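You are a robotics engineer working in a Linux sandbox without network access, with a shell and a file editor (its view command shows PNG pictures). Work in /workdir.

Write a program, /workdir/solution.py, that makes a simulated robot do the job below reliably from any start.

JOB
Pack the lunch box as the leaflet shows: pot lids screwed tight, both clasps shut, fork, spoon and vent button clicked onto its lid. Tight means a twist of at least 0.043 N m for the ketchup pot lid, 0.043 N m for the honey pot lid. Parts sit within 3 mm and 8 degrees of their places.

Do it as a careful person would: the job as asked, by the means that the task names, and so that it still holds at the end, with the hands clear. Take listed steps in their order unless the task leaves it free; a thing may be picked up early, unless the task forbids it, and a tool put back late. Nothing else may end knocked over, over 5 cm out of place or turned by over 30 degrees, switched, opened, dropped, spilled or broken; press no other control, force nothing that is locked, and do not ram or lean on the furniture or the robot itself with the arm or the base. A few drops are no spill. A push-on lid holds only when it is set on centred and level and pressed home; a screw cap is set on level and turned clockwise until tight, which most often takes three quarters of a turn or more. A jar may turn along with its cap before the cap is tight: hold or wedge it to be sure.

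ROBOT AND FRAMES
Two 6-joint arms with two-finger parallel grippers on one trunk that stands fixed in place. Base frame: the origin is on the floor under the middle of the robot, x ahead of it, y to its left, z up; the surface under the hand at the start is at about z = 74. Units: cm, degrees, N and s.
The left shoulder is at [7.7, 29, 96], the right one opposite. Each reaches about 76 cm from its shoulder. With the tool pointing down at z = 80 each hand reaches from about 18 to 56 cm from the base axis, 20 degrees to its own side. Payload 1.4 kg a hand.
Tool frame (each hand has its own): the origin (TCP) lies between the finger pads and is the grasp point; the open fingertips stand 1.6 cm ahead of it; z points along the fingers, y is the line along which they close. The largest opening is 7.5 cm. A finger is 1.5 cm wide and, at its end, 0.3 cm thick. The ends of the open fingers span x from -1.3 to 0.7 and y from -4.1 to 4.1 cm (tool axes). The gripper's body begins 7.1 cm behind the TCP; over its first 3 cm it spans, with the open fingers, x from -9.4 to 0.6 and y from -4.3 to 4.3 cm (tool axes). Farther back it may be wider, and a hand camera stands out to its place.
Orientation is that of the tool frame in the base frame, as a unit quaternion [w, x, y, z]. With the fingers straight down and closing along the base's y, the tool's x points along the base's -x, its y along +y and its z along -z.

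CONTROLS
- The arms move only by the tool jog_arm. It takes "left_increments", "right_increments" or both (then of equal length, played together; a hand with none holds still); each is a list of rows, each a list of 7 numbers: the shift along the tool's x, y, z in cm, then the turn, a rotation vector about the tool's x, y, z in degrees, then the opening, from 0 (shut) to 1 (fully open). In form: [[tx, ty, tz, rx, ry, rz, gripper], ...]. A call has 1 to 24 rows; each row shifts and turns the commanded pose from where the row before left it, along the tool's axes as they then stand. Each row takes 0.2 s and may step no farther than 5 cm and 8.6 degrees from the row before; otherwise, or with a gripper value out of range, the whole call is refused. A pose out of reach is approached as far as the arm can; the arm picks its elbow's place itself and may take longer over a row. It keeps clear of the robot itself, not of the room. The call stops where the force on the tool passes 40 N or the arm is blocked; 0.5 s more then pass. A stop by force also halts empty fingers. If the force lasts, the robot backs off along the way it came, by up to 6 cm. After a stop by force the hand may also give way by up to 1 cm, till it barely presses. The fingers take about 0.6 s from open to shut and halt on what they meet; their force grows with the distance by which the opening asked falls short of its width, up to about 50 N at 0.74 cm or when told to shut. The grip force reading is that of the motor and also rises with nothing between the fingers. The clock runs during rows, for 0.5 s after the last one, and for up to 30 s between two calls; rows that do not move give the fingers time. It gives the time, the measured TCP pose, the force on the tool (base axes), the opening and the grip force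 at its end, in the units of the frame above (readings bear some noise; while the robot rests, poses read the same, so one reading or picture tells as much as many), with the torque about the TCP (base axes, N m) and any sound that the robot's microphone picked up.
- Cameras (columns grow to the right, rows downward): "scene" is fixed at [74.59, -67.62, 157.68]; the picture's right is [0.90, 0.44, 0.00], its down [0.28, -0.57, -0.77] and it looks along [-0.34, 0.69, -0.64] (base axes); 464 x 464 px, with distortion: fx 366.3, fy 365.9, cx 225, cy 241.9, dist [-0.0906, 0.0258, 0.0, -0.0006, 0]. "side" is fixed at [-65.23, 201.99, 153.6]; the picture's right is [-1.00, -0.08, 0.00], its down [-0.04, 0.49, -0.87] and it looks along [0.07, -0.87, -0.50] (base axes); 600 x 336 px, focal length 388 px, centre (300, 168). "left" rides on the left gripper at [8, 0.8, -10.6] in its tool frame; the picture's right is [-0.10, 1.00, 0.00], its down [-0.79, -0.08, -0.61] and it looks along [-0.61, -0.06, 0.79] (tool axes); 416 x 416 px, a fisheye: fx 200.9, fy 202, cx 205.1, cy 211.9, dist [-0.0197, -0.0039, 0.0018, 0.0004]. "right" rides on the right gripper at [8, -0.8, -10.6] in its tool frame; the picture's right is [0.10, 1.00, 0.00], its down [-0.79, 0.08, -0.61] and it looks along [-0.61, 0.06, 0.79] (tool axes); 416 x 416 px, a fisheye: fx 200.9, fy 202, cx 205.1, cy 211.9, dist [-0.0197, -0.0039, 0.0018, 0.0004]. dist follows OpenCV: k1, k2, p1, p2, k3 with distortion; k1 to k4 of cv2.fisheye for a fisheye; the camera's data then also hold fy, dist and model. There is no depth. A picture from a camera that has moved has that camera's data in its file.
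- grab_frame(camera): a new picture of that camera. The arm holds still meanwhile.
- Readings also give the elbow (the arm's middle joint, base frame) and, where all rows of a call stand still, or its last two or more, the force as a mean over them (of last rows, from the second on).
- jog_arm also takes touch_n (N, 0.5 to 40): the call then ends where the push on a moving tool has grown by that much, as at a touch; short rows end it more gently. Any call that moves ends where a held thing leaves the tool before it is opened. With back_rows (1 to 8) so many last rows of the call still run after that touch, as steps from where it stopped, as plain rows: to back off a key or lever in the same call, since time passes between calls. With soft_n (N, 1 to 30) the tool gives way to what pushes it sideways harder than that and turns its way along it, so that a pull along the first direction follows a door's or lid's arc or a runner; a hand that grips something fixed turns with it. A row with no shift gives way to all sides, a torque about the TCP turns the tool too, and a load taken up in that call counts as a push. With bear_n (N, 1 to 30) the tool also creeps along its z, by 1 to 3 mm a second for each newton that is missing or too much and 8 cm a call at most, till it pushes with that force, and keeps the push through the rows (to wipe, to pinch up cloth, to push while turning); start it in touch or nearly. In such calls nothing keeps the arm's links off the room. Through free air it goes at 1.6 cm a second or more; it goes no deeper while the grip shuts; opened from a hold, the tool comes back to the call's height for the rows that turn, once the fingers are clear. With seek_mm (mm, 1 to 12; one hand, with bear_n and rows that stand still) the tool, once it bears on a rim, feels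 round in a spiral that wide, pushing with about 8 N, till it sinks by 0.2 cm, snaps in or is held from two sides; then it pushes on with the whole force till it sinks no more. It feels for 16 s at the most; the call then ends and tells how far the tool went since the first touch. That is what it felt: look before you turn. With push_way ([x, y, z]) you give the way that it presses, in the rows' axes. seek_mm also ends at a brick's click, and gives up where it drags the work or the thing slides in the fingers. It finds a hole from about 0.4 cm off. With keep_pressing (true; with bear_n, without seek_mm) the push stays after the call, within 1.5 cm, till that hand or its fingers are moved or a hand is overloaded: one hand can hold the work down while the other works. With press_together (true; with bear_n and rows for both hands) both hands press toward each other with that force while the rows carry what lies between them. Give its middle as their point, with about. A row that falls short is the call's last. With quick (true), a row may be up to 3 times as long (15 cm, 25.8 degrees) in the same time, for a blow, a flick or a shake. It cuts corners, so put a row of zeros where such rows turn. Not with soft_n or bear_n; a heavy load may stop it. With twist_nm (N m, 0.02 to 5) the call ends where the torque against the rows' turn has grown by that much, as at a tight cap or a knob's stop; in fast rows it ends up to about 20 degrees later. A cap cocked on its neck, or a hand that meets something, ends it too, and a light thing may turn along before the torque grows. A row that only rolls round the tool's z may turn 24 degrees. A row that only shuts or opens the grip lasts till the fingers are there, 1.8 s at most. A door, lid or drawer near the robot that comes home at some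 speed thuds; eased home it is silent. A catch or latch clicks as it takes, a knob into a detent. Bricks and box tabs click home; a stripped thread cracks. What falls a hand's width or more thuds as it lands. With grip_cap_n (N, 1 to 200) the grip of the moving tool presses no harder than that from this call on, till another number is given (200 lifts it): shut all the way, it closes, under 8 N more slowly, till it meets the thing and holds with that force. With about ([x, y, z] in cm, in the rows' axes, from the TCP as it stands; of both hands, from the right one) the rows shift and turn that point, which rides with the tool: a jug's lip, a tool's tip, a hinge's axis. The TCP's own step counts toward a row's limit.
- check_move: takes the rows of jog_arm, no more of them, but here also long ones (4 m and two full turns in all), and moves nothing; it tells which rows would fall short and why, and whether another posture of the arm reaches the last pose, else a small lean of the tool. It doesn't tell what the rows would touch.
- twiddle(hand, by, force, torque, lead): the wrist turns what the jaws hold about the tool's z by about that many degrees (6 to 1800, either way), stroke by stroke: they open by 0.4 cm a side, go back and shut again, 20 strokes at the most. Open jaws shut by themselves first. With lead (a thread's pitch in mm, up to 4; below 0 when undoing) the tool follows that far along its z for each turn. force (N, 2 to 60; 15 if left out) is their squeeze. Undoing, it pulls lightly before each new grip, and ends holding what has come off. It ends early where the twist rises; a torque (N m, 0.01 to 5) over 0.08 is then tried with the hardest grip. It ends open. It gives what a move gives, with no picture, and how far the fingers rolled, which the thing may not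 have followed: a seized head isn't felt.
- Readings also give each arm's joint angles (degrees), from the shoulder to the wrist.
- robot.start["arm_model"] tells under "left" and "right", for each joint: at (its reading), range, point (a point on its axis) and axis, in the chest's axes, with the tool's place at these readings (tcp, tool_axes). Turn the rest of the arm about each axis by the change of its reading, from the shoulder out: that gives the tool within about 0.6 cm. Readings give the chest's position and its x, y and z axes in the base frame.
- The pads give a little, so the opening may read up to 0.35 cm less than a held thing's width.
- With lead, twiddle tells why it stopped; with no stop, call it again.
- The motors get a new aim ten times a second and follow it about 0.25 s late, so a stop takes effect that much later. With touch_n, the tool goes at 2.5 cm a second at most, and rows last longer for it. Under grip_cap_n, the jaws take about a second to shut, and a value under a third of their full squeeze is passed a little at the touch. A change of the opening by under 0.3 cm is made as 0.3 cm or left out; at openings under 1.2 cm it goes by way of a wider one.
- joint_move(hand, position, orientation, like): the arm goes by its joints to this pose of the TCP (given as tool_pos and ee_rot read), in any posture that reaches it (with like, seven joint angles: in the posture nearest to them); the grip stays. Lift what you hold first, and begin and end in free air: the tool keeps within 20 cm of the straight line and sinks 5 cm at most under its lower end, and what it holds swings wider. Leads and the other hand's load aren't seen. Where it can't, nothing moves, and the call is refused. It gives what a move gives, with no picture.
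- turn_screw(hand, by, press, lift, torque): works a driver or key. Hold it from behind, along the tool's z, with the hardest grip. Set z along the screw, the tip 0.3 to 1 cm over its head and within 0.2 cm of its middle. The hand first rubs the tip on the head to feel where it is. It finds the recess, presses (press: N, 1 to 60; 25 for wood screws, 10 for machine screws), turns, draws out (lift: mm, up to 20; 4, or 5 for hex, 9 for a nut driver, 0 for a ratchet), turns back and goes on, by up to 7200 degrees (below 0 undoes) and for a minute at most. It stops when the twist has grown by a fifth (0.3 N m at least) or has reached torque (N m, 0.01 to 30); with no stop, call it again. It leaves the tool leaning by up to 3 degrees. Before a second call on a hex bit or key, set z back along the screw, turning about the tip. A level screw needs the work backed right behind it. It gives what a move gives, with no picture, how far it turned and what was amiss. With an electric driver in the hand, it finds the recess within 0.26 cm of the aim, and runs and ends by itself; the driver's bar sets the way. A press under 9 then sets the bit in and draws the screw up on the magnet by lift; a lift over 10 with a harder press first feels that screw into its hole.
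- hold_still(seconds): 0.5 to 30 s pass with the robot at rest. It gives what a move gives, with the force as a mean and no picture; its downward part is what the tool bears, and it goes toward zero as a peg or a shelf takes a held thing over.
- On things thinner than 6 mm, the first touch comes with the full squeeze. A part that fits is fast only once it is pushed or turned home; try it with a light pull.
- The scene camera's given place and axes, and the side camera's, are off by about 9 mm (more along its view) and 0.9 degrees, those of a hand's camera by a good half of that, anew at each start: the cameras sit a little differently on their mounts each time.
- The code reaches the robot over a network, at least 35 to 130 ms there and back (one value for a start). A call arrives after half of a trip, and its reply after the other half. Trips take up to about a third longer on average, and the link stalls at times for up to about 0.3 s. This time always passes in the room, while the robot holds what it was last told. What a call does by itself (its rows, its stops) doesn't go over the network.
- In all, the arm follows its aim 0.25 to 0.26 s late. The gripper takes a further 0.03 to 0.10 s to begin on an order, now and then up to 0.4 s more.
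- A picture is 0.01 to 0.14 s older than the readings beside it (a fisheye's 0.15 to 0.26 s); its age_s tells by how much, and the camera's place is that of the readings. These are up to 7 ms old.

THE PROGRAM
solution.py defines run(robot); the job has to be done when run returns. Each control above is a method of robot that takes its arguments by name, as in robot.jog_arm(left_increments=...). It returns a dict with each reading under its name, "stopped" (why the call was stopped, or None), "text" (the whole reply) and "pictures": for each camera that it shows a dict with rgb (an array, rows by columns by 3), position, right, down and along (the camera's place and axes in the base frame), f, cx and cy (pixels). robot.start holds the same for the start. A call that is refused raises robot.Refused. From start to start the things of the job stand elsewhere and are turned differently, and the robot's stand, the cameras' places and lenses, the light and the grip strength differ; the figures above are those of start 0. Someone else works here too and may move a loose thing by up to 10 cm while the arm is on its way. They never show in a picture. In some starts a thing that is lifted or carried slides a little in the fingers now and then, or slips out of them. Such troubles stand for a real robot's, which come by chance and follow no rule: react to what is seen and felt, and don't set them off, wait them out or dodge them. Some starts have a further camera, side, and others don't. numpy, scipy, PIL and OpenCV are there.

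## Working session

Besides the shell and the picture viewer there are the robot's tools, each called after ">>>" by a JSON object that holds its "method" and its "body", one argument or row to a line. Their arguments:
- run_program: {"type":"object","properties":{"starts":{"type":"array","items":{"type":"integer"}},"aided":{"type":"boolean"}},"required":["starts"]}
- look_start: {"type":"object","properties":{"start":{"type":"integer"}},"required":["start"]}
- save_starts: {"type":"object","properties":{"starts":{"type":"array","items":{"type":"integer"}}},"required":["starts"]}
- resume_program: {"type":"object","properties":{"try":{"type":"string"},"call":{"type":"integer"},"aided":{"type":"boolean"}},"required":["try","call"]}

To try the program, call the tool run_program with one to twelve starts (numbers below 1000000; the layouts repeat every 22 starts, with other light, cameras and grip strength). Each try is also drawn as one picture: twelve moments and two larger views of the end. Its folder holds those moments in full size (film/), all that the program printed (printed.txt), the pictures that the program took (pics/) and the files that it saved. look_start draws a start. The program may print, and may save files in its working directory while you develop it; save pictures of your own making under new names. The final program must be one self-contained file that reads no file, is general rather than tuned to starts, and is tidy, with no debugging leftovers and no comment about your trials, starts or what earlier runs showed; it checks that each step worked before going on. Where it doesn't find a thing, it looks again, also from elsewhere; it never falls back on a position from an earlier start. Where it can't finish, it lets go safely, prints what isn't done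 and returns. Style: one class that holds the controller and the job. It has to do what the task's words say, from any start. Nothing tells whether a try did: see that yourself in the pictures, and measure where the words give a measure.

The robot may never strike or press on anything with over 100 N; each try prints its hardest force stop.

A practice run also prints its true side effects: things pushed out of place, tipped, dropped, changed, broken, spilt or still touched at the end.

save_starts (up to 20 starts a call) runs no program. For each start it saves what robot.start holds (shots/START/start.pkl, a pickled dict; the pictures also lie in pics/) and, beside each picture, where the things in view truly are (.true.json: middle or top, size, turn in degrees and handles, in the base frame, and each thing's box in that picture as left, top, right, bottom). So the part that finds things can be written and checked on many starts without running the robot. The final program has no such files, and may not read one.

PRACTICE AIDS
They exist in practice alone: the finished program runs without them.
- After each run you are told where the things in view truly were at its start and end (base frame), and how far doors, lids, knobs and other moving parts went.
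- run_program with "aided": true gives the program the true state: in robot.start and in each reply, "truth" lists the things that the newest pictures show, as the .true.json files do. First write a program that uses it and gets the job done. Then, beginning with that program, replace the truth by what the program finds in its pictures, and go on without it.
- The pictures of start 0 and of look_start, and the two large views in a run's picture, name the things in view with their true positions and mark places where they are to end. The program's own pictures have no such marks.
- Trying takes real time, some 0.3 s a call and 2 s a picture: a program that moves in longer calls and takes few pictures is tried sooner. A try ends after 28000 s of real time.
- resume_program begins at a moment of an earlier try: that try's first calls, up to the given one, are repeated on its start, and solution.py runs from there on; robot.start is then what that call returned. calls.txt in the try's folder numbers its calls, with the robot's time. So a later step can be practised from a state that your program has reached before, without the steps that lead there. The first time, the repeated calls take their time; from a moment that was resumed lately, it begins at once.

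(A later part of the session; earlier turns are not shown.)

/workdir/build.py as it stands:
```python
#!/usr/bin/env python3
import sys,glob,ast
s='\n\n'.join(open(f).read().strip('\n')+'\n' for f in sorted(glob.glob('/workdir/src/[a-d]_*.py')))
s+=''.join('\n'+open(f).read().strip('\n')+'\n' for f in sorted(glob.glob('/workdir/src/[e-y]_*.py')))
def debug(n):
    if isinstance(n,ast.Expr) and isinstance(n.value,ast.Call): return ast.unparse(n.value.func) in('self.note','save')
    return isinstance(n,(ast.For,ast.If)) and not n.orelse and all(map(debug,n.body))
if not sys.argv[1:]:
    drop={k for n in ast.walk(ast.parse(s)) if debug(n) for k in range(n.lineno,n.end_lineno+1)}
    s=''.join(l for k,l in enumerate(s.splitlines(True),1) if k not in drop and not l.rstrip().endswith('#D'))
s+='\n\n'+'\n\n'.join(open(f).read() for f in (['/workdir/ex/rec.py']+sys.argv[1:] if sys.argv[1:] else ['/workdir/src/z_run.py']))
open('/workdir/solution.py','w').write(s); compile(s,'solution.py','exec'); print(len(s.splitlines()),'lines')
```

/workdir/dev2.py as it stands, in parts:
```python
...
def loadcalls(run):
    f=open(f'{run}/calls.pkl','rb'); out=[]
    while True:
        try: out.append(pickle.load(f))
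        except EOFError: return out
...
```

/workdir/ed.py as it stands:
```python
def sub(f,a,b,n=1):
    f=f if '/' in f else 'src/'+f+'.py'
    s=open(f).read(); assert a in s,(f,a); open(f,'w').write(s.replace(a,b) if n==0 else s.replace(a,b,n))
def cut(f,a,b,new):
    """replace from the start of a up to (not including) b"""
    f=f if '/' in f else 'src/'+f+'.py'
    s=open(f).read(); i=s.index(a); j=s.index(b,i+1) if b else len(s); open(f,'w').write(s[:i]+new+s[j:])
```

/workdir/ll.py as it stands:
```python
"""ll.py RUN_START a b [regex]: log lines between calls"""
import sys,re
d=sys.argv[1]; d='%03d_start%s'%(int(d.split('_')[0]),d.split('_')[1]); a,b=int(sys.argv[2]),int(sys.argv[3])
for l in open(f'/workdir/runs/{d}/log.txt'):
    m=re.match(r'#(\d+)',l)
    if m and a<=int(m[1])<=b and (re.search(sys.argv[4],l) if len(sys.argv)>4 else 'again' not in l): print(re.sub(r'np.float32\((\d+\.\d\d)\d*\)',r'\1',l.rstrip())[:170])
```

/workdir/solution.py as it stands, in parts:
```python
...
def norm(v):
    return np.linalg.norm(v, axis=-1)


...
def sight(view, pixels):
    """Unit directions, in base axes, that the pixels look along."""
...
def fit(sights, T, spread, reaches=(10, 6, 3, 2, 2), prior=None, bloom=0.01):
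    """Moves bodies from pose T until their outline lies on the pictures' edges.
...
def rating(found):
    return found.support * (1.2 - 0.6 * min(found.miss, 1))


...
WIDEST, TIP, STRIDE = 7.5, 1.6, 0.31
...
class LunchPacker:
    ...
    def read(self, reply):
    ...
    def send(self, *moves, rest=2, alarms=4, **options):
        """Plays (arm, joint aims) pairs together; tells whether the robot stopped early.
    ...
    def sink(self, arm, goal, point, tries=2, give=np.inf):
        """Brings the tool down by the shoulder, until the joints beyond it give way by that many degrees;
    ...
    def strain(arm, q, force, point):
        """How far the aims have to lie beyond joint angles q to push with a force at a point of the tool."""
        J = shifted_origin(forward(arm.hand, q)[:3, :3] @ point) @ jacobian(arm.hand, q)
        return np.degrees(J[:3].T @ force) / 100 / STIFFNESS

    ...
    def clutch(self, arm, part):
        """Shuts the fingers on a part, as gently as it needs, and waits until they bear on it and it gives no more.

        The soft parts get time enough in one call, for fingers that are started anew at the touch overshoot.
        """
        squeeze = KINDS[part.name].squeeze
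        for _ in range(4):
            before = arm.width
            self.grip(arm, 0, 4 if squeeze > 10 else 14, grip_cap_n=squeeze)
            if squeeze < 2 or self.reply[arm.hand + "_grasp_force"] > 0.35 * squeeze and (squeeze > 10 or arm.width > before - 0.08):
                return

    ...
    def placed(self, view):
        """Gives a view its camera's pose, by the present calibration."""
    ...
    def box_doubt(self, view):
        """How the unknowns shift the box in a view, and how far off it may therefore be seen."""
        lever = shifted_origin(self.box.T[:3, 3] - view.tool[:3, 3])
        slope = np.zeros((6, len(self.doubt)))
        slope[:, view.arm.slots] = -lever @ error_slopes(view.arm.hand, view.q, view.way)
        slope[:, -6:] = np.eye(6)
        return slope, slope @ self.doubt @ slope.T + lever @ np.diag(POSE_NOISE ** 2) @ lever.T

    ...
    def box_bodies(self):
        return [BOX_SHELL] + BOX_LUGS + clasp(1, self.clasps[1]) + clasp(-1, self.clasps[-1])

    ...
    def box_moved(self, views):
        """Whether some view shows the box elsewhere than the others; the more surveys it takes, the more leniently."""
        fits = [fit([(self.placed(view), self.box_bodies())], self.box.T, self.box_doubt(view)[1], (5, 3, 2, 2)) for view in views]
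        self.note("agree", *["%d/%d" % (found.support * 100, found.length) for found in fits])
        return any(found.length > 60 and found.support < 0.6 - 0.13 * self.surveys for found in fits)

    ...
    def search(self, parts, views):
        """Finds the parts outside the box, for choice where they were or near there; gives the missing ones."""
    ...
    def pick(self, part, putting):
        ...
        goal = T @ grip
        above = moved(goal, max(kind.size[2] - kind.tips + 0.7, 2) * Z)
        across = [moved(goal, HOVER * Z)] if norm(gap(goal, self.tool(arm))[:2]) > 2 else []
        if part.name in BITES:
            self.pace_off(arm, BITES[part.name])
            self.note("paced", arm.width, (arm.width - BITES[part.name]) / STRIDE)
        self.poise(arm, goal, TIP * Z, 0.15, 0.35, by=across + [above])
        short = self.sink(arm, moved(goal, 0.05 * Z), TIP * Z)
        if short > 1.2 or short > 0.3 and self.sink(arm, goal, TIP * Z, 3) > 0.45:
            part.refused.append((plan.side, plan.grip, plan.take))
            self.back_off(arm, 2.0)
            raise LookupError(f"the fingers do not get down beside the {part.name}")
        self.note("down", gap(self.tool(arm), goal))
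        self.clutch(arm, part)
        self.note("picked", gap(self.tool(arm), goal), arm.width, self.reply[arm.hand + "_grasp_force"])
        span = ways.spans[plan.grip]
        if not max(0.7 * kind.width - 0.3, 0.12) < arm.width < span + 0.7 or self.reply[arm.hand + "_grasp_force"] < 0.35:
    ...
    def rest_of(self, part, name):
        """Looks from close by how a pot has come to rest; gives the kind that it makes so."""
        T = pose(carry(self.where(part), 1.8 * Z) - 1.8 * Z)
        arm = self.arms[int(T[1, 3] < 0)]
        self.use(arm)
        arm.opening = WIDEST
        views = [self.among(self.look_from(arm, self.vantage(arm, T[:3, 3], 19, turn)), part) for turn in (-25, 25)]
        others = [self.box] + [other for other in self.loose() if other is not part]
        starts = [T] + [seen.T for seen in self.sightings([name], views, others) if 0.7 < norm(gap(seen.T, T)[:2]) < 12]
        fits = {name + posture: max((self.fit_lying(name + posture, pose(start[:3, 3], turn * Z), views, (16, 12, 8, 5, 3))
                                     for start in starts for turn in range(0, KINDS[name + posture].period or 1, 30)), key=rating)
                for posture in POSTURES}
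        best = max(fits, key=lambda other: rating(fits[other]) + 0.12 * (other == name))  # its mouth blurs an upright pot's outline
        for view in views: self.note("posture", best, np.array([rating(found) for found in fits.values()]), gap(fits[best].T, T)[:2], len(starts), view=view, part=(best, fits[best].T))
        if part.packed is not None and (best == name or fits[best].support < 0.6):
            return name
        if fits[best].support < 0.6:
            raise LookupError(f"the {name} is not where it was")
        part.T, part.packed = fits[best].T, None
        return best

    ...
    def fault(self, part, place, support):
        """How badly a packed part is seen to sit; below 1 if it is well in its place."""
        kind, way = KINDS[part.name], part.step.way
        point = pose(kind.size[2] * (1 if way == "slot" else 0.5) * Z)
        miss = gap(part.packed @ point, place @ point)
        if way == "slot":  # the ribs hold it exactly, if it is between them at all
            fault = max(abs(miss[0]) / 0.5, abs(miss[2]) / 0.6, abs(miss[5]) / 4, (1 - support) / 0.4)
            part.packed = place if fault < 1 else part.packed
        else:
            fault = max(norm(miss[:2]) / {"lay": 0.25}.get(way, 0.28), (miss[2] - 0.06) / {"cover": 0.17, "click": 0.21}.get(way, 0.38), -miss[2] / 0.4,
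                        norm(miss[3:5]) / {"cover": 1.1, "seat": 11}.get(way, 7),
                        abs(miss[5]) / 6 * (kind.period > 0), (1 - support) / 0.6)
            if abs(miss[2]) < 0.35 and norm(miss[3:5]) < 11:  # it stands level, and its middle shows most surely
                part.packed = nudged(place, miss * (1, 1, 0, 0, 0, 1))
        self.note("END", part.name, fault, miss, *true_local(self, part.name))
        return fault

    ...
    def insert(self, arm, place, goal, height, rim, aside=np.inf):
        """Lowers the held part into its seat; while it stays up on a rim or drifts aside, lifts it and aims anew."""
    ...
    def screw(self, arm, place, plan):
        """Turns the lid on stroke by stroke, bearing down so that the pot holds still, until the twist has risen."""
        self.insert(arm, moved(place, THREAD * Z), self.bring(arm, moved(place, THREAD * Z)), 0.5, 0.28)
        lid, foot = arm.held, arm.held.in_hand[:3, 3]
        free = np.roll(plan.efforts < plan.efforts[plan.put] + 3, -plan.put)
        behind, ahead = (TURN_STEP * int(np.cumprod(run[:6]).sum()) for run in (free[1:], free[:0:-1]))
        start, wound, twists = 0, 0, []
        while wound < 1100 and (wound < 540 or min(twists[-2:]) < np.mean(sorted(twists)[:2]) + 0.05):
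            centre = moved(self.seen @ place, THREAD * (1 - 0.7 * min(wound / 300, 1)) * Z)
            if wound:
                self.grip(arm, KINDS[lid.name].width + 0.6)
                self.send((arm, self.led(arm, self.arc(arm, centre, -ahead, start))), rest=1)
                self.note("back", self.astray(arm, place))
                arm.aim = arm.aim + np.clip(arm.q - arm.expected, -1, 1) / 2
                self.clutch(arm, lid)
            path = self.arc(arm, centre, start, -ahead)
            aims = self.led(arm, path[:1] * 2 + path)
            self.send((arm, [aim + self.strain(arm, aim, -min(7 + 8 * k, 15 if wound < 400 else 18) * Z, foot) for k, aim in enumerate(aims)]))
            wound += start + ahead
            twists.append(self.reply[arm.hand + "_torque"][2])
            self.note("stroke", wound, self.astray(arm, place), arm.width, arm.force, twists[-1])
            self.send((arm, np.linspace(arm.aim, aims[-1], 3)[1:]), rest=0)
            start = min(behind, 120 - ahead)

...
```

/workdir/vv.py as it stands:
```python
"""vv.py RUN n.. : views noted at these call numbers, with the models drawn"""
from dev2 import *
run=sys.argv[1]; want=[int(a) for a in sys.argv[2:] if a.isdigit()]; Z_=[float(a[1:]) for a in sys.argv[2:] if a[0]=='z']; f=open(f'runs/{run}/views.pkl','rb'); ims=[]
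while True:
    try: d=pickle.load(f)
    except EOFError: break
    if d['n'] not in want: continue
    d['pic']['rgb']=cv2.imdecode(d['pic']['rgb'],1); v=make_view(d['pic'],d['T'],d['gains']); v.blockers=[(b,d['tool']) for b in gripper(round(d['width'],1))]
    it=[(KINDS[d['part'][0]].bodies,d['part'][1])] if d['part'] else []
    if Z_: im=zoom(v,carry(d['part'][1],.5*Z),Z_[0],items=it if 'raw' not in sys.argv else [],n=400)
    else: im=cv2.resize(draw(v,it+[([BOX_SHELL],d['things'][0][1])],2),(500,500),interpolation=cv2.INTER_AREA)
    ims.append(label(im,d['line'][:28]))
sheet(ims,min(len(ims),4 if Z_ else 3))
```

View /workdir/v/a.png

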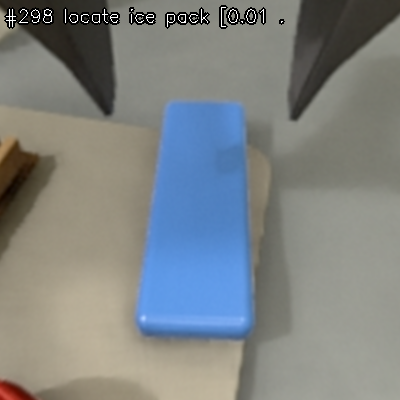

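```bash
cd /workdir && python3 ll.py 60_68 780 850 | cut -c1-150 | head -14; echo; python3 ll.py 60_71 800 935 "PLAN|locate|TROU|down|picked" | cut -c1-150 | head -14; echo;  python3 ll.py 60_65 920 1190 "PLAN|sunk|TROU|down|picked|END|aligned|slid" | cut -c1-130 | head -50
```

```text
#782 locate vent button [-.14 -.06 -.02 .04 -.05 -2.22] 0.08 0.91 0.30
#792 TROUBLE the fingers do not get down beside the vent button pick:1827 < fetch:1978 < put:2005 < pack:1996 < attempt:2296
#841 PLAN vent button right 1.12 0.00 0.45
#843 locate vent button [-.03 -.02 -.00 .02 -.04 -.23] 0.06 0.80 0.20
#847 down [0.12 -.08 .23 -.10 -.36 -.12]
#848 picked [0.07 -.15 .20 -.26 -.20 -.06] 1.93 27.80

#811 TROUBLE the fingers do not get down beside the vent button pick:1827 < fetch:1978 < put:2005 < pack:1996 < attempt:2296
#861 PLAN vent button right 1.14 7.00 0.73
#863 locate vent button [0.01 .02 .03 .07 -.03 -2.10] 0.04 0.88 0.26
#875 TROUBLE the fingers do not get down beside the vent button pick:1827 < fetch:1978 < put:2005 < pack:1996 < attempt:2296
#925 PLAN vent button right 1.29 0.00 0.77
#927 locate vent button [0.11 .07 .02 .08 -.12 -.24] 0.05 0.88 0.23
#932 down [0.21 -.01 -.05 .20 -.15 -.16]
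#933 picked [0.27 .03 -.02 .23 -.24 -.16] 1.82 28.80

#925 down [-.06 .08 .08 .07 .11 -.37]
#926 picked [-.12 .08 .10 .11 .28 -.35] 1.22 29.20
#936 aligned [-.18 -.12 1.08 -2.20 1.22 -.02]
#940 sunk [-.02 -.03 .58 -1.41 .16 -.06]
#954 aligned [-.18 -.16 1.25 -1.85 .23 .13]
#958 sunk [-.06 -.07 .56 -1.26 -.54 .08]
#970 aligned [-.22 -.20 1.32 -1.14 .41 -.04]
#974 sunk [-.03 -.06 .57 -.47 -.43 -.04]
#982 aligned [-.19 -.16 1.19 -1.50 .53 -.12]
#986 sunk [-.22 -.20 .57 -.81 -.24 -.04]
#1001 aligned [-.15 -.11 .93 .32 .40 .12]
#1005 sunk [0.04 -.13 .59 .91 -.25 .13]
#1024 aligned [-.02 -.08 .66 .59 .51 -.02]
#1028 sunk [-.11 .01 .52 .93 -.01 .00]
#1038 aligned [-.07 -.06 .69 -.56 -.96 .14]
#1042 sunk [0.20 -.02 .58 -.04 -1.49 .19]
#1059 aligned [0.06 -.03 .64 -.39 .47 .04]
#1063 sunk [-.11 -.03 .53 -.23 -.04 -.00]
#1071 aligned [-.12 -.08 .92 .48 .74 -.05]
#1075 sunk [-.19 .14 .51 .82 .48 -.05]
#1085 aligned [-.25 -.24 1.42 -1.04 .48 -.03]
#1089 sunk [-.01 -.30 .56 -.09 -.53 -.03]
#1091 TROUBLE the fork does not go into its place insert:2133 < click:2191 < put:2011 < pack:1996 < attempt:2296
#1157 PLAN fork left 0.44 0.00 1.50
#1163 down [0.27 .01 .10 .09 -.58 -.18]
#1164 picked [0.31 .01 .11 .07 -.68 -.20] 1.22 33.50
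#1177 aligned [-.21 -.19 1.37 -2.06 .78 .10]
#1181 sunk [0.07 -.01 .21 -1.10 -.47 .10]
#1188 END fork 0.19 [0.00 .03 .03 .45 1.24 .01] [-.02 4.50 6.20 .00 .00]
```

```bash
cd /workdir && cat t_sl.py | head -20; python3 t_sl.py 053 054 055 056 057 060 2>/dev/null | cut -c1-170 | head -40
```

```text
"""t_sl.py RUNNOS: slip-outs and how the thing lay afterwards"""
from t_d1 import *
import re
for no in sys.argv[1:]:
  for d in sorted(glob.glob('runs/%03d_*'%int(no))):
    try: L=open(d+'/log.txt').read()
    except: continue
    C=None
    for m in re.finditer(r'#(\d+) TROUBLE the (.*?) has slipped out of the fingers (.*)',L):
        C=C or loadcalls(d); n=int(m[1]); name=m[2]
        def get(k): return [t for t in (C[min(k,len(C)-1)][2].get('truth') or []) if TN.get(t['name'],t['name'])==name]
        r=C[n][2]; h=[x for x in ('left','right') if x+'_increments' in C[n][1]][0]
        a=get(n+2); P=np.array(r[h+'_tool_pos']); a=sorted(a,key=lambda t:norm(np.subtract(t['centre'],P)[:2]))[:1]
        b=[t for t in C[n][2].get('truth') or [] if t['name']=='lunch box']
        print(d[5:],n,name,'|',' '.join(x.split(':')[0] for x in m[3].split(' < ')[2:]),'| tool',P.round(0),[(t['centre'],t['tilt']) for t in a],'inbox' if a and b and beside('box',carry(inv(pose(b[0]['centre'],b[0]['yaw']*Z)),a[0]['centre']))<0 else '')
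053_start33 667 honey pot lid | screw put pack | tool [ 36. -13.  80.] [([33.6, -10.9, 77.5], 81)] inbox
053_start33 802 honey pot lid | go lift fetch | tool [ 35. -14.  83.] [([33.1, -13.4, 77.6], 69)] inbox
053_start34 648 ketchup pot | go glide travel | tool [ 46. -10.  86.] [([43.7, -20.6, 76.5], 180)] 
054_start41 272 ice pack | go lift fetch | tool [ 47. -24.  80.] [([47.0, -23.7, 75.5], 0)] 
054_start41 410 bread | go lift fetch | tool [ 31. -30.  80.] [([30.7, -30.4, 75.3], 19)] 
057_start55 597 ketchup pot | go lift fetch | tool [ 38. -23.  82.] [([37.6, -23.4, 76.5], 0)] 
057_start59 328 bread | go glide travel | tool [41.  9. 84.] [([40.5, 8.9, 77.4], 0)] inbox
057_start59 576 tomato | go glide travel | tool [ 44. -20.  85.] [([44.3, -22.8, 76.2], 0)] 
057_start61 492 cheese | go glide travel | tool [ 45. -14.  86.] [([46.5, -20.1, 75.8], 0)] 
057_start62 884 honey pot | go glide travel | tool [34. 14. 86.] [([33.4, 12.6, 76.9], 90)] 
060_start65 713 box lid | go lift fetch | tool [52. 36. 82.] [([51.3, 35.5, 76.1], 3)] 
060_start70 305 ice pack | go glide travel | tool [39. 10. 85.] [([39.6, 8.6, 75.9], 180)] inbox
060_start70 791 box lid | go glide travel | tool [50. 28. 85.] [([51.8, 30.2, 76.2], 0)] 
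```

```bash
cd /workdir && python3 - <<'EOF'
from dev2 import *
for run,a,b in (('060_start71',799,811),('060_start71',863,875),('060_start68',782,792)):
    C=loadcalls('runs/'+run); print(run,[ (t['name'],t['centre'],t['tilt']) for t in C[a][2]['truth'] if 'button' in t['name']])
    for n in range(a,b+1):
        nm,k,r=C[n]
        if nm=='jog_arm': print('  ',n,r.get('right_tool_pos'),r.get('right_width'),r.get('right_wrist_force'),np.round(r['right_joint angles'][:4],1))
EOF
grep -E "PLAN vent|locate vent" runs/060_start71/log.txt runs/060_start68/log.txt | cut -c1-130; python3 vv.py 060_start71 $(grep "locate vent" runs/060_start71/log.txt | sed 's/^#\([0-9]*\).*/\1/') 2>/dev/null
```

```text
060_start71 []
   800 [22.27, -13.15, 77.02] 3.17 [-1.7, -1.4, 11.2] [ 35.7  26.7   0.  127.9]
   801 [22.27, -13.08, 77.03] 3.17 [-1.7, -1.3, 4.8] [ 35.8  26.7   0.  127.9]
   802 [22.27, -13.08, 77.03] 3.17 [-0.9, -1.0, 4.0] [ 35.8  26.7   0.  127.9]
   803 [22.85, -12.68, 76.85] 3.2 [0.7, -0.5, 3.1] [ 35.7  26.7   0.  127.8]
   804 [22.8, -12.73, 76.82] 3.17 [-5.4, -3.7, 9.6] [ 35.7  27.    0.  127.5]
   805 [22.77, -12.75, 76.88] 3.15 [-5.5, -5.0, 18.8] [ 35.8  27.2   0.  127. ]
   806 [22.58, -12.87, 76.84] 3.15 [-6.4, -6.3, 26.2] [ 35.8  28.2   0.  126.2]
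   807 [22.57, -12.9, 76.92] 3.12 [-7.9, -6.8, 33.2] [ 35.7  28.4   0.  125.8]
   808 [22.55, -12.87, 76.97] 3.12 [-9.4, -8.4, 35.7] [ 35.8  28.6   0.  125.4]
   809 [22.6, -12.85, 77.33] 3.17 [-2.6, -2.3, 14.7] [ 35.7  28.1   0.  125.1]
   810 [22.63, -12.89, 77.37] 3.2 [1.0, 0.5, 6.5] [ 35.6  28.1   0.  125. ]
   811 [22.21, -13.1, 77.57] 3.2 [1.1, -0.1, -0.2] [ 35.9  28.    0.  124.8]
060_start71 []
   865 [22.13, -12.93, 77.19] 3.1 [-1.0, -2.3, 9.0] [ 39.   28.7   0.  124.3]
   866 [22.15, -12.88, 77.19] 3.1 [-0.4, -0.7, 3.0] [ 39.   28.7   0.  124.3]
   867 [22.53, -12.59, 77.01] 3.12 [0.0, -0.9, 1.2] [ 39.   28.7   0.  124.3]
   868 [22.54, -12.59, 76.95] 3.1 [-1.6, -1.8, 7.7] [ 39.   28.9   0.  124.2]
   869 [22.55, -12.62, 77.03] 3.1 [-5.2, -4.6, 17.0] [ 38.9  29.2   0.  123.7]
   870 [22.51, -12.62, 77.14] 3.08 [-6.2, -6.0, 23.8] [ 39.   29.5   0.  123. ]
   871 [22.33, -12.77, 77.13] 3.05 [-6.9, -7.4, 28.9] [ 38.9  30.6   0.  121.9]
   872 [22.28, -12.78, 77.28] 3.05 [-6.6, -7.1, 34.3] [ 38.7  30.9   0.  121.4]
   873 [22.33, -12.68, 77.6] 3.1 [-2.1, -2.5, 7.7] [ 38.7  30.2   0.  121.3]
   874 [22.29, -12.82, 77.69] 3.12 [0.9, -0.7, 0.7] [ 39.   30.2   0.  121.1]
   875 [21.5, -13.42, 78.4] 3.12 [-0.3, 1.4, -2.2] [ 38.7  29.9   0.  120.9]
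060_start68 []
   783 [32.64, -10.37, 76.83] 2.9 [0.8, -0.4, 1.2] [ 40.5  29.5   0.  119.2]
   784 [32.75, -10.29, 76.8] 2.9 [1.2, 0.0, 0.6] [ 40.5  29.5   0.  119.2]
   785 [32.68, -10.3, 76.76] 2.9 [0.7, 0.1, 2.8] [ 40.6  29.6   0.  119.2]
   786 [32.69, -10.35, 76.71] 2.9 [-2.4, -2.2, 5.2] [ 40.5  29.7   0.  119.1]
   787 [32.65, -10.35, 76.69] 2.9 [-2.3, -2.3, 7.5] [ 40.5  29.9   0.  118.9]
   788 [32.67, -10.37, 76.65] 2.9 [-3.2, -1.8, 10.9] [ 40.7  30.2   0.  118.6]
   789 [32.68, -10.35, 76.63] 2.9 [-4.7, -1.7, 12.5] [ 40.9  30.5   0.  118.3]
   790 [31.97, -11.08, 77.14] 2.9 [0.1, 0.9, -1.6] [ 40.5  29.6   0.  118.2]
   791 [32.64, -10.73, 78.26] 2.9 [0.1, 0.3, -2.1] [ 40.4  28.    0.  117.3]
   792 [32.67, -10.4, 78.69] 2.9 [0.3, 1.0, -2.9] [ 40.8  27.4   0.  117.1]
runs/060_start71/log.txt:#795 PLAN vent button right 1.12 7.00 0.80
runs/060_start71/log.txt:#798 locate vent button [-.00 -.09 .00 .09 -.09 -4.52] 0.07 0.90 0.23
runs/060_start71/log.txt:#861 PLAN vent button right 1.14 7.00 0.73
runs/060_start71/log.txt:#863 locate vent button [0.01 .02 .03 .07 -.03 -2.10] 0.04 0.88 0.26
runs/060_start71/log.txt:#925 PLAN vent button right 1.29 0.00 0.77
runs/060_start71/log.txt:#927 locate vent button [0.11 .07 .02 .08 -.12 -.24] 0.05 0.88 0.23
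runs/060_start68/log.txt:#779 PLAN vent button right 1.87 7.00 0.15
runs/060_start68/log.txt:#782 locate vent button [-.14 -.06 -.02 .04 -.05 -2.22] 0.08 0.91 0.30
runs/060_start68/log.txt:#841 PLAN vent button right 1.12 0.00 0.45
runs/060_start68/log.txt:#843 locate vent button [-.03 -.02 -.00 .02 -.04 -.23] 0.06 0.80 0.20
```

View /workdir/v/a.png

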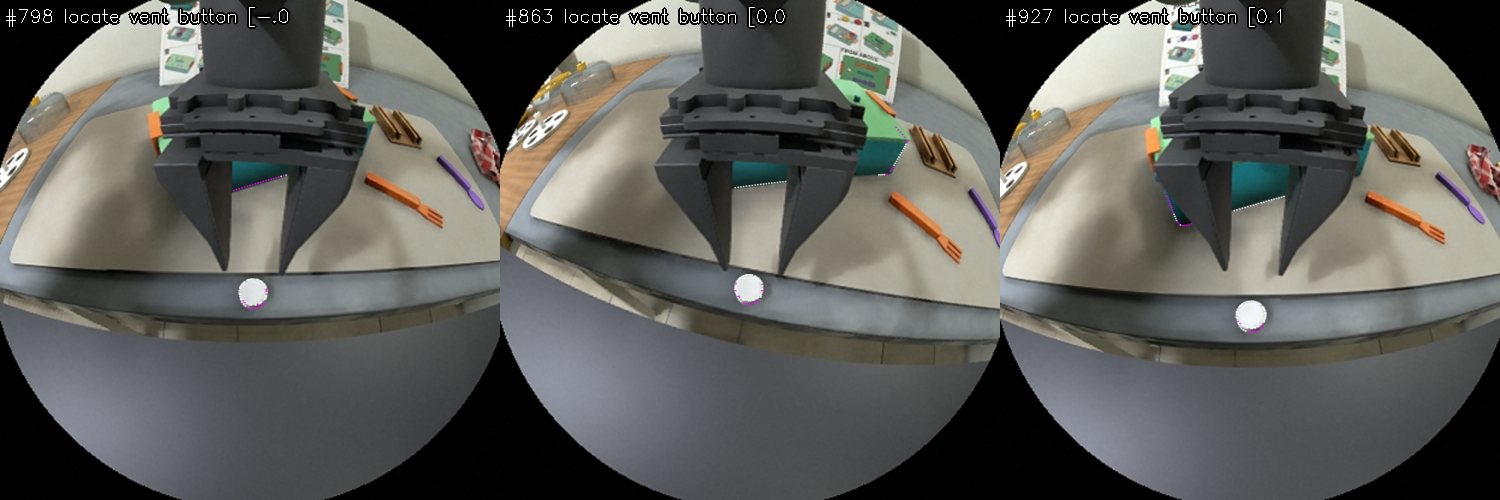

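```bash
cd /workdir && cat > /tmp/e.py <<'EOF'
import sys; sys.path.insert(0,'/workdir')
from ed import *
sub('j_handle','self.sink(arm, goal, TIP * Z, 3) > 0.45','self.sink(arm, goal, TIP * Z, 3, 0.7) > 0.45')
EOF
python3 /tmp/e.py; ./build.py && python3 - <<'EOF'
import ast,re,collections
src=open('solution.py').read(); t=ast.parse(src)
names=collections.Counter(re.findall(r'[A-Za-z_]\w*',src))
defs=[n.name for n in ast.walk(t) if isinstance(n,ast.FunctionDef)]+[x.id for n in t.body if isinstance(n,ast.Assign) for tg in n.targets for x in ast.walk(tg) if isinstance(x,ast.Name)]
print('unused defs',[d for d in defs if names[d]<2])
for f in ast.walk(t):
    if isinstance(f,ast.FunctionDef):
        st={x.id for x in ast.walk(f) if isinstance(x,ast.Name) and isinstance(x.ctx,ast.Store)}|{a.arg for a in f.args.args}
        ld={x.id for x in ast.walk(f) if isinstance(x,ast.Name) and isinstance(x.ctx,ast.Load)}
        if st-ld-{'_','self'}: print('unused local',f.name,st-ld-{'_','self'})
attrs=collections.Counter(x.attr for x in ast.walk(t) if isinstance(x,ast.Attribute) and isinstance(x.ctx,ast.Load))
kw={k.arg for n in ast.walk(t) if isinstance(n,ast.Call) and getattr(n.func,'id','')=='Record' for k in n.keywords if k.arg}|{x.attr for x in ast.walk(t) if isinstance(x,ast.Attribute) and isinstance(x.ctx,ast.Store)}
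print('unread attrs',[k for k in kw if not attrs[k]])
print('long lines',[(i+1,len(l)) for i,l in enumerate(src.split('\n')) if len(l)>130])
print([l.strip() for l in src.split('\n') if re.search(r'note\(|save\(|open\(|truth|pickle|#D|print\(',l)])
print([n.names[0].name for n in t.body if isinstance(n,(ast.Import,ast.ImportFrom))], [n.name for n in t.body if isinstance(n,ast.ClassDef)])
EOF
tail -8 solution.py; grep -n "#" solution.py | grep -v -- "-----" | sed 's/.*# //' | cut -c1-110
```

```text
2288 lines
unused defs ['at_height', '__init__']
unused local slot {'plan'}
unused local seat {'plan'}
unused local cover {'plan'}
unused local click {'plan'}
unread attrs ['force']
long lines [(1112, 133), (1254, 131), (1891, 132), (2007, 152), (2125, 143)]
['def footprint(name):', 'points = carry_all(poses, footprint(name))', 'base = footprint(name) * (0.65 if kind.size[0] > 11 else 1)', 'goals = goals[self.off_mat(carry_all(goals, footprint("box") * (0.8, 1, 1))).max(-1) < -1.2]', 'print(f"Trying again: {trouble}.")', 'print("May not sit exactly in place:", ", ".join(self.doubtful))', 'print("Not done: " + ", ".join(left) if left else "The lunch box is packed.")']
['lru_cache', 'SimpleNamespace', 'cv2', 'numpy', 'block_diag', 'linear_sum_assignment', 'ConvexHull', 'Rotation'] ['LunchPacker']
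    def run(self):
        if self.attempt(self.survey):
            self.pack_all()
        self.finish()


def run(robot):
    LunchPacker(robot).run()
What sets the true tool apart from the read one, as rows of six: the joints' zero errors, their
sag per N m, their slack, a nudge of the shoulder and a nudge of the tool.
how far friction holds a joint behind its aim
N m per degree
Hue, its leeway, and the saturations between which a pixel begins to count.
lightness, redness, blueness
pale tops burn out
lighter or darker than what is around it, as the light falls
middles and radii
Each part's origin lies under its middle and its x runs lengthwise; the box's x points to the rings.
the latter over the floor
of the beam that carries the arms
openings that hold the soft food without a dent
what one more move, or a part left out, costs in planning
a straight elbow is hard to steer
such joints stand just behind their aims
the hand needs play to turn it clockwise
the fingers' backs may edge a loose neighbour aside
the fingers turn it toward square as they close
their backs bear on something, which would come along
its mouth blurs an upright pot's outline
the ribs hold it exactly, if it is between them at all
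it stands level, and its middle shows most surely
the box shows only past a lid that is held askew
on the rim it stands hardly higher than in it
```

```bash
cd /workdir && grep -n "def at_height" -A8 src/*.py; grep -n "\.force\b" src/*.py | cut -c1-150; awk 'length>124{print FILENAME": "FNR": "length}' solution.py; cat build.py
```

```text
src/b_vision.py:111:def at_height(view, pixels, z):
src/b_vision.py-112-    way = sight(view, pixels)
src/b_vision.py-113-    return view.T[:3, 3] + way * ((z - view.T[2, 3]) / np.minimum(way[..., 2], -1e-3))[..., None]
src/b_vision.py-114-
src/b_vision.py-115-
src/b_vision.py-116-def sample(image, pixels):
src/b_vision.py-117-    grid = np.ascontiguousarray(pixels, np.float32).reshape(len(pixels), -1, 2)
src/b_vision.py-118-    out = cv2.remap(image, grid, None, cv2.INTER_LINEAR, borderMode=cv2.BORDER_REPLICATE)
src/b_vision.py-119-    return out.reshape(pixels.shape[:-1] + image.shape[2:])
src/d_control.py:33:            arm.force = np.array(reply.get(arm.hand + "_mean force", reply[arm.hand + "_wrist_force"]))
src/k_steps.py:213:            self.note("stroke", wound, self.astray(arm, place), arm.width, arm.force, twists[-1])
src/k_steps.py:229:            self.note("press", gap(self.tool(arm), true_tool(arm.hand, q, arm.way, self.errors(arm))), arm.force)
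src/k_steps.py:304:            self.note("shove", force, gap(self.tool(arm), self.at_clasp(arm, axes, 2.3, 81)), arm.force)
solution.py: 941: 126
solution.py: 1112: 133
solution.py: 1254: 131
solution.py: 1366: 125
solution.py: 1390: 127
solution.py: 1397: 129
solution.py: 1451: 128
solution.py: 1545: 128
solution.py: 1889: 130
solution.py: 1891: 132
solution.py: 1900: 125
solution.py: 2007: 152
solution.py: 2052: 126
solution.py: 2068: 130
solution.py: 2099: 126
solution.py: 2125: 143
solution.py: 2195: 128
solution.py: 2211: 129
#!/usr/bin/env python3
import sys,glob,ast
s='\n\n'.join(open(f).read().strip('\n')+'\n' for f in sorted(glob.glob('/workdir/src/[a-d]_*.py')))
s+=''.join('\n'+open(f).read().strip('\n')+'\n' for f in sorted(glob.glob('/workdir/src/[e-y]_*.py')))
def debug(n):
    if isinstance(n,ast.Expr) and isinstance(n.value,ast.Call): return ast.unparse(n.value.func) in('self.note','save')
    return isinstance(n,(ast.For,ast.If)) and not n.orelse and all(map(debug,n.body))
if not sys.argv[1:]:
    drop={k for n in ast.walk(ast.parse(s)) if debug(n) for k in range(n.lineno,n.end_lineno+1)}
    s=''.join(l for k,l in enumerate(s.splitlines(True),1) if k not in drop and not l.rstrip().endswith('#D'))
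s+='\n\n'+'\n\n'.join(open(f).read() for f in (['/workdir/ex/rec.py']+sys.argv[1:] if sys.argv[1:] else ['/workdir/src/z_run.py']))
open('/workdir/solution.py','w').write(s); compile(s,'solution.py','exec'); print(len(s.splitlines()),'lines')
```

```bash
cd /workdir && cat > /tmp/e.py <<'EOF'
import sys; sys.path.insert(0,'/workdir')
from ed import *
cut('b_vision','def at_height','def sample','')
sub('d_control','''reply[arm.hand + "_wrist_force"]))\n''','''reply[arm.hand + "_wrist_force"]))  #D\n''')
sub('k_steps','''            fault = max(norm(miss[:2]) / {"lay": 0.25}.get(way, 0.28), (miss[2] - 0.06) / {"cover": 0.17, "click": 0.21}.get(way, 0.38), -miss[2] / 0.4,
''','''            fault = max(norm(miss[:2]) / {"lay": 0.25}.get(way, 0.28), -miss[2] / 0.4,
                        (miss[2] - 0.06) / {"cover": 0.17, "click": 0.21}.get(way, 0.38),
''')
sub('k_steps','''            self.send((arm, [aim + self.strain(arm, aim, -min(7 + 8 * k, 15 if wound < 400 else 18) * Z, foot) for k, aim in enumerate(aims)]))
''','''            loads = np.minimum(7 + 8 * np.arange(len(aims)), 15 if wound < 400 else 18)
            self.send((arm, [aim + self.strain(arm, aim, -load * Z, foot) for aim, load in zip(aims, loads)]))
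''')
sub('d_control','''            if squeeze < 2 or self.reply[arm.hand + "_grasp_force"] > 0.35 * squeeze and (squeeze > 10 or arm.width > before - 0.08):
''','''            bears = self.reply[arm.hand + "_grasp_force"] > 0.35 * squeeze
            if squeeze < 2 or bears and (squeeze > 10 or arm.width > before - 0.08):
''')
sub('j_handle','''        best = max(fits, key=lambda other: rating(fits[other]) + 0.12 * (other == name))  # its mouth blurs an upright pot's outline
''','''        best = max(fits, key=lambda other: rating(fits[other]) + 0.12 * (other == name))  # an open mouth blurs the outline
''')
sub('g_survey','''        fits = [fit([(self.placed(view), self.box_bodies())], self.box.T, self.box_doubt(view)[1], (5, 3, 2, 2)) for view in views]''','''        fits = [fit([(self.placed(view), self.box_bodies())], self.box.T, self.box_doubt(view)[1], (5, 3, 2, 2))
                for view in views]''')
EOF
python3 /tmp/e.py; grep -c "sight(" src/*.py | grep -v ":0"; ./build.py; awk 'length>130{print FNR": "length}' solution.py; python3 -c "import solution"; cp solution.py final_a.py
```

```text
src/b_vision.py:3
2286 lines
```

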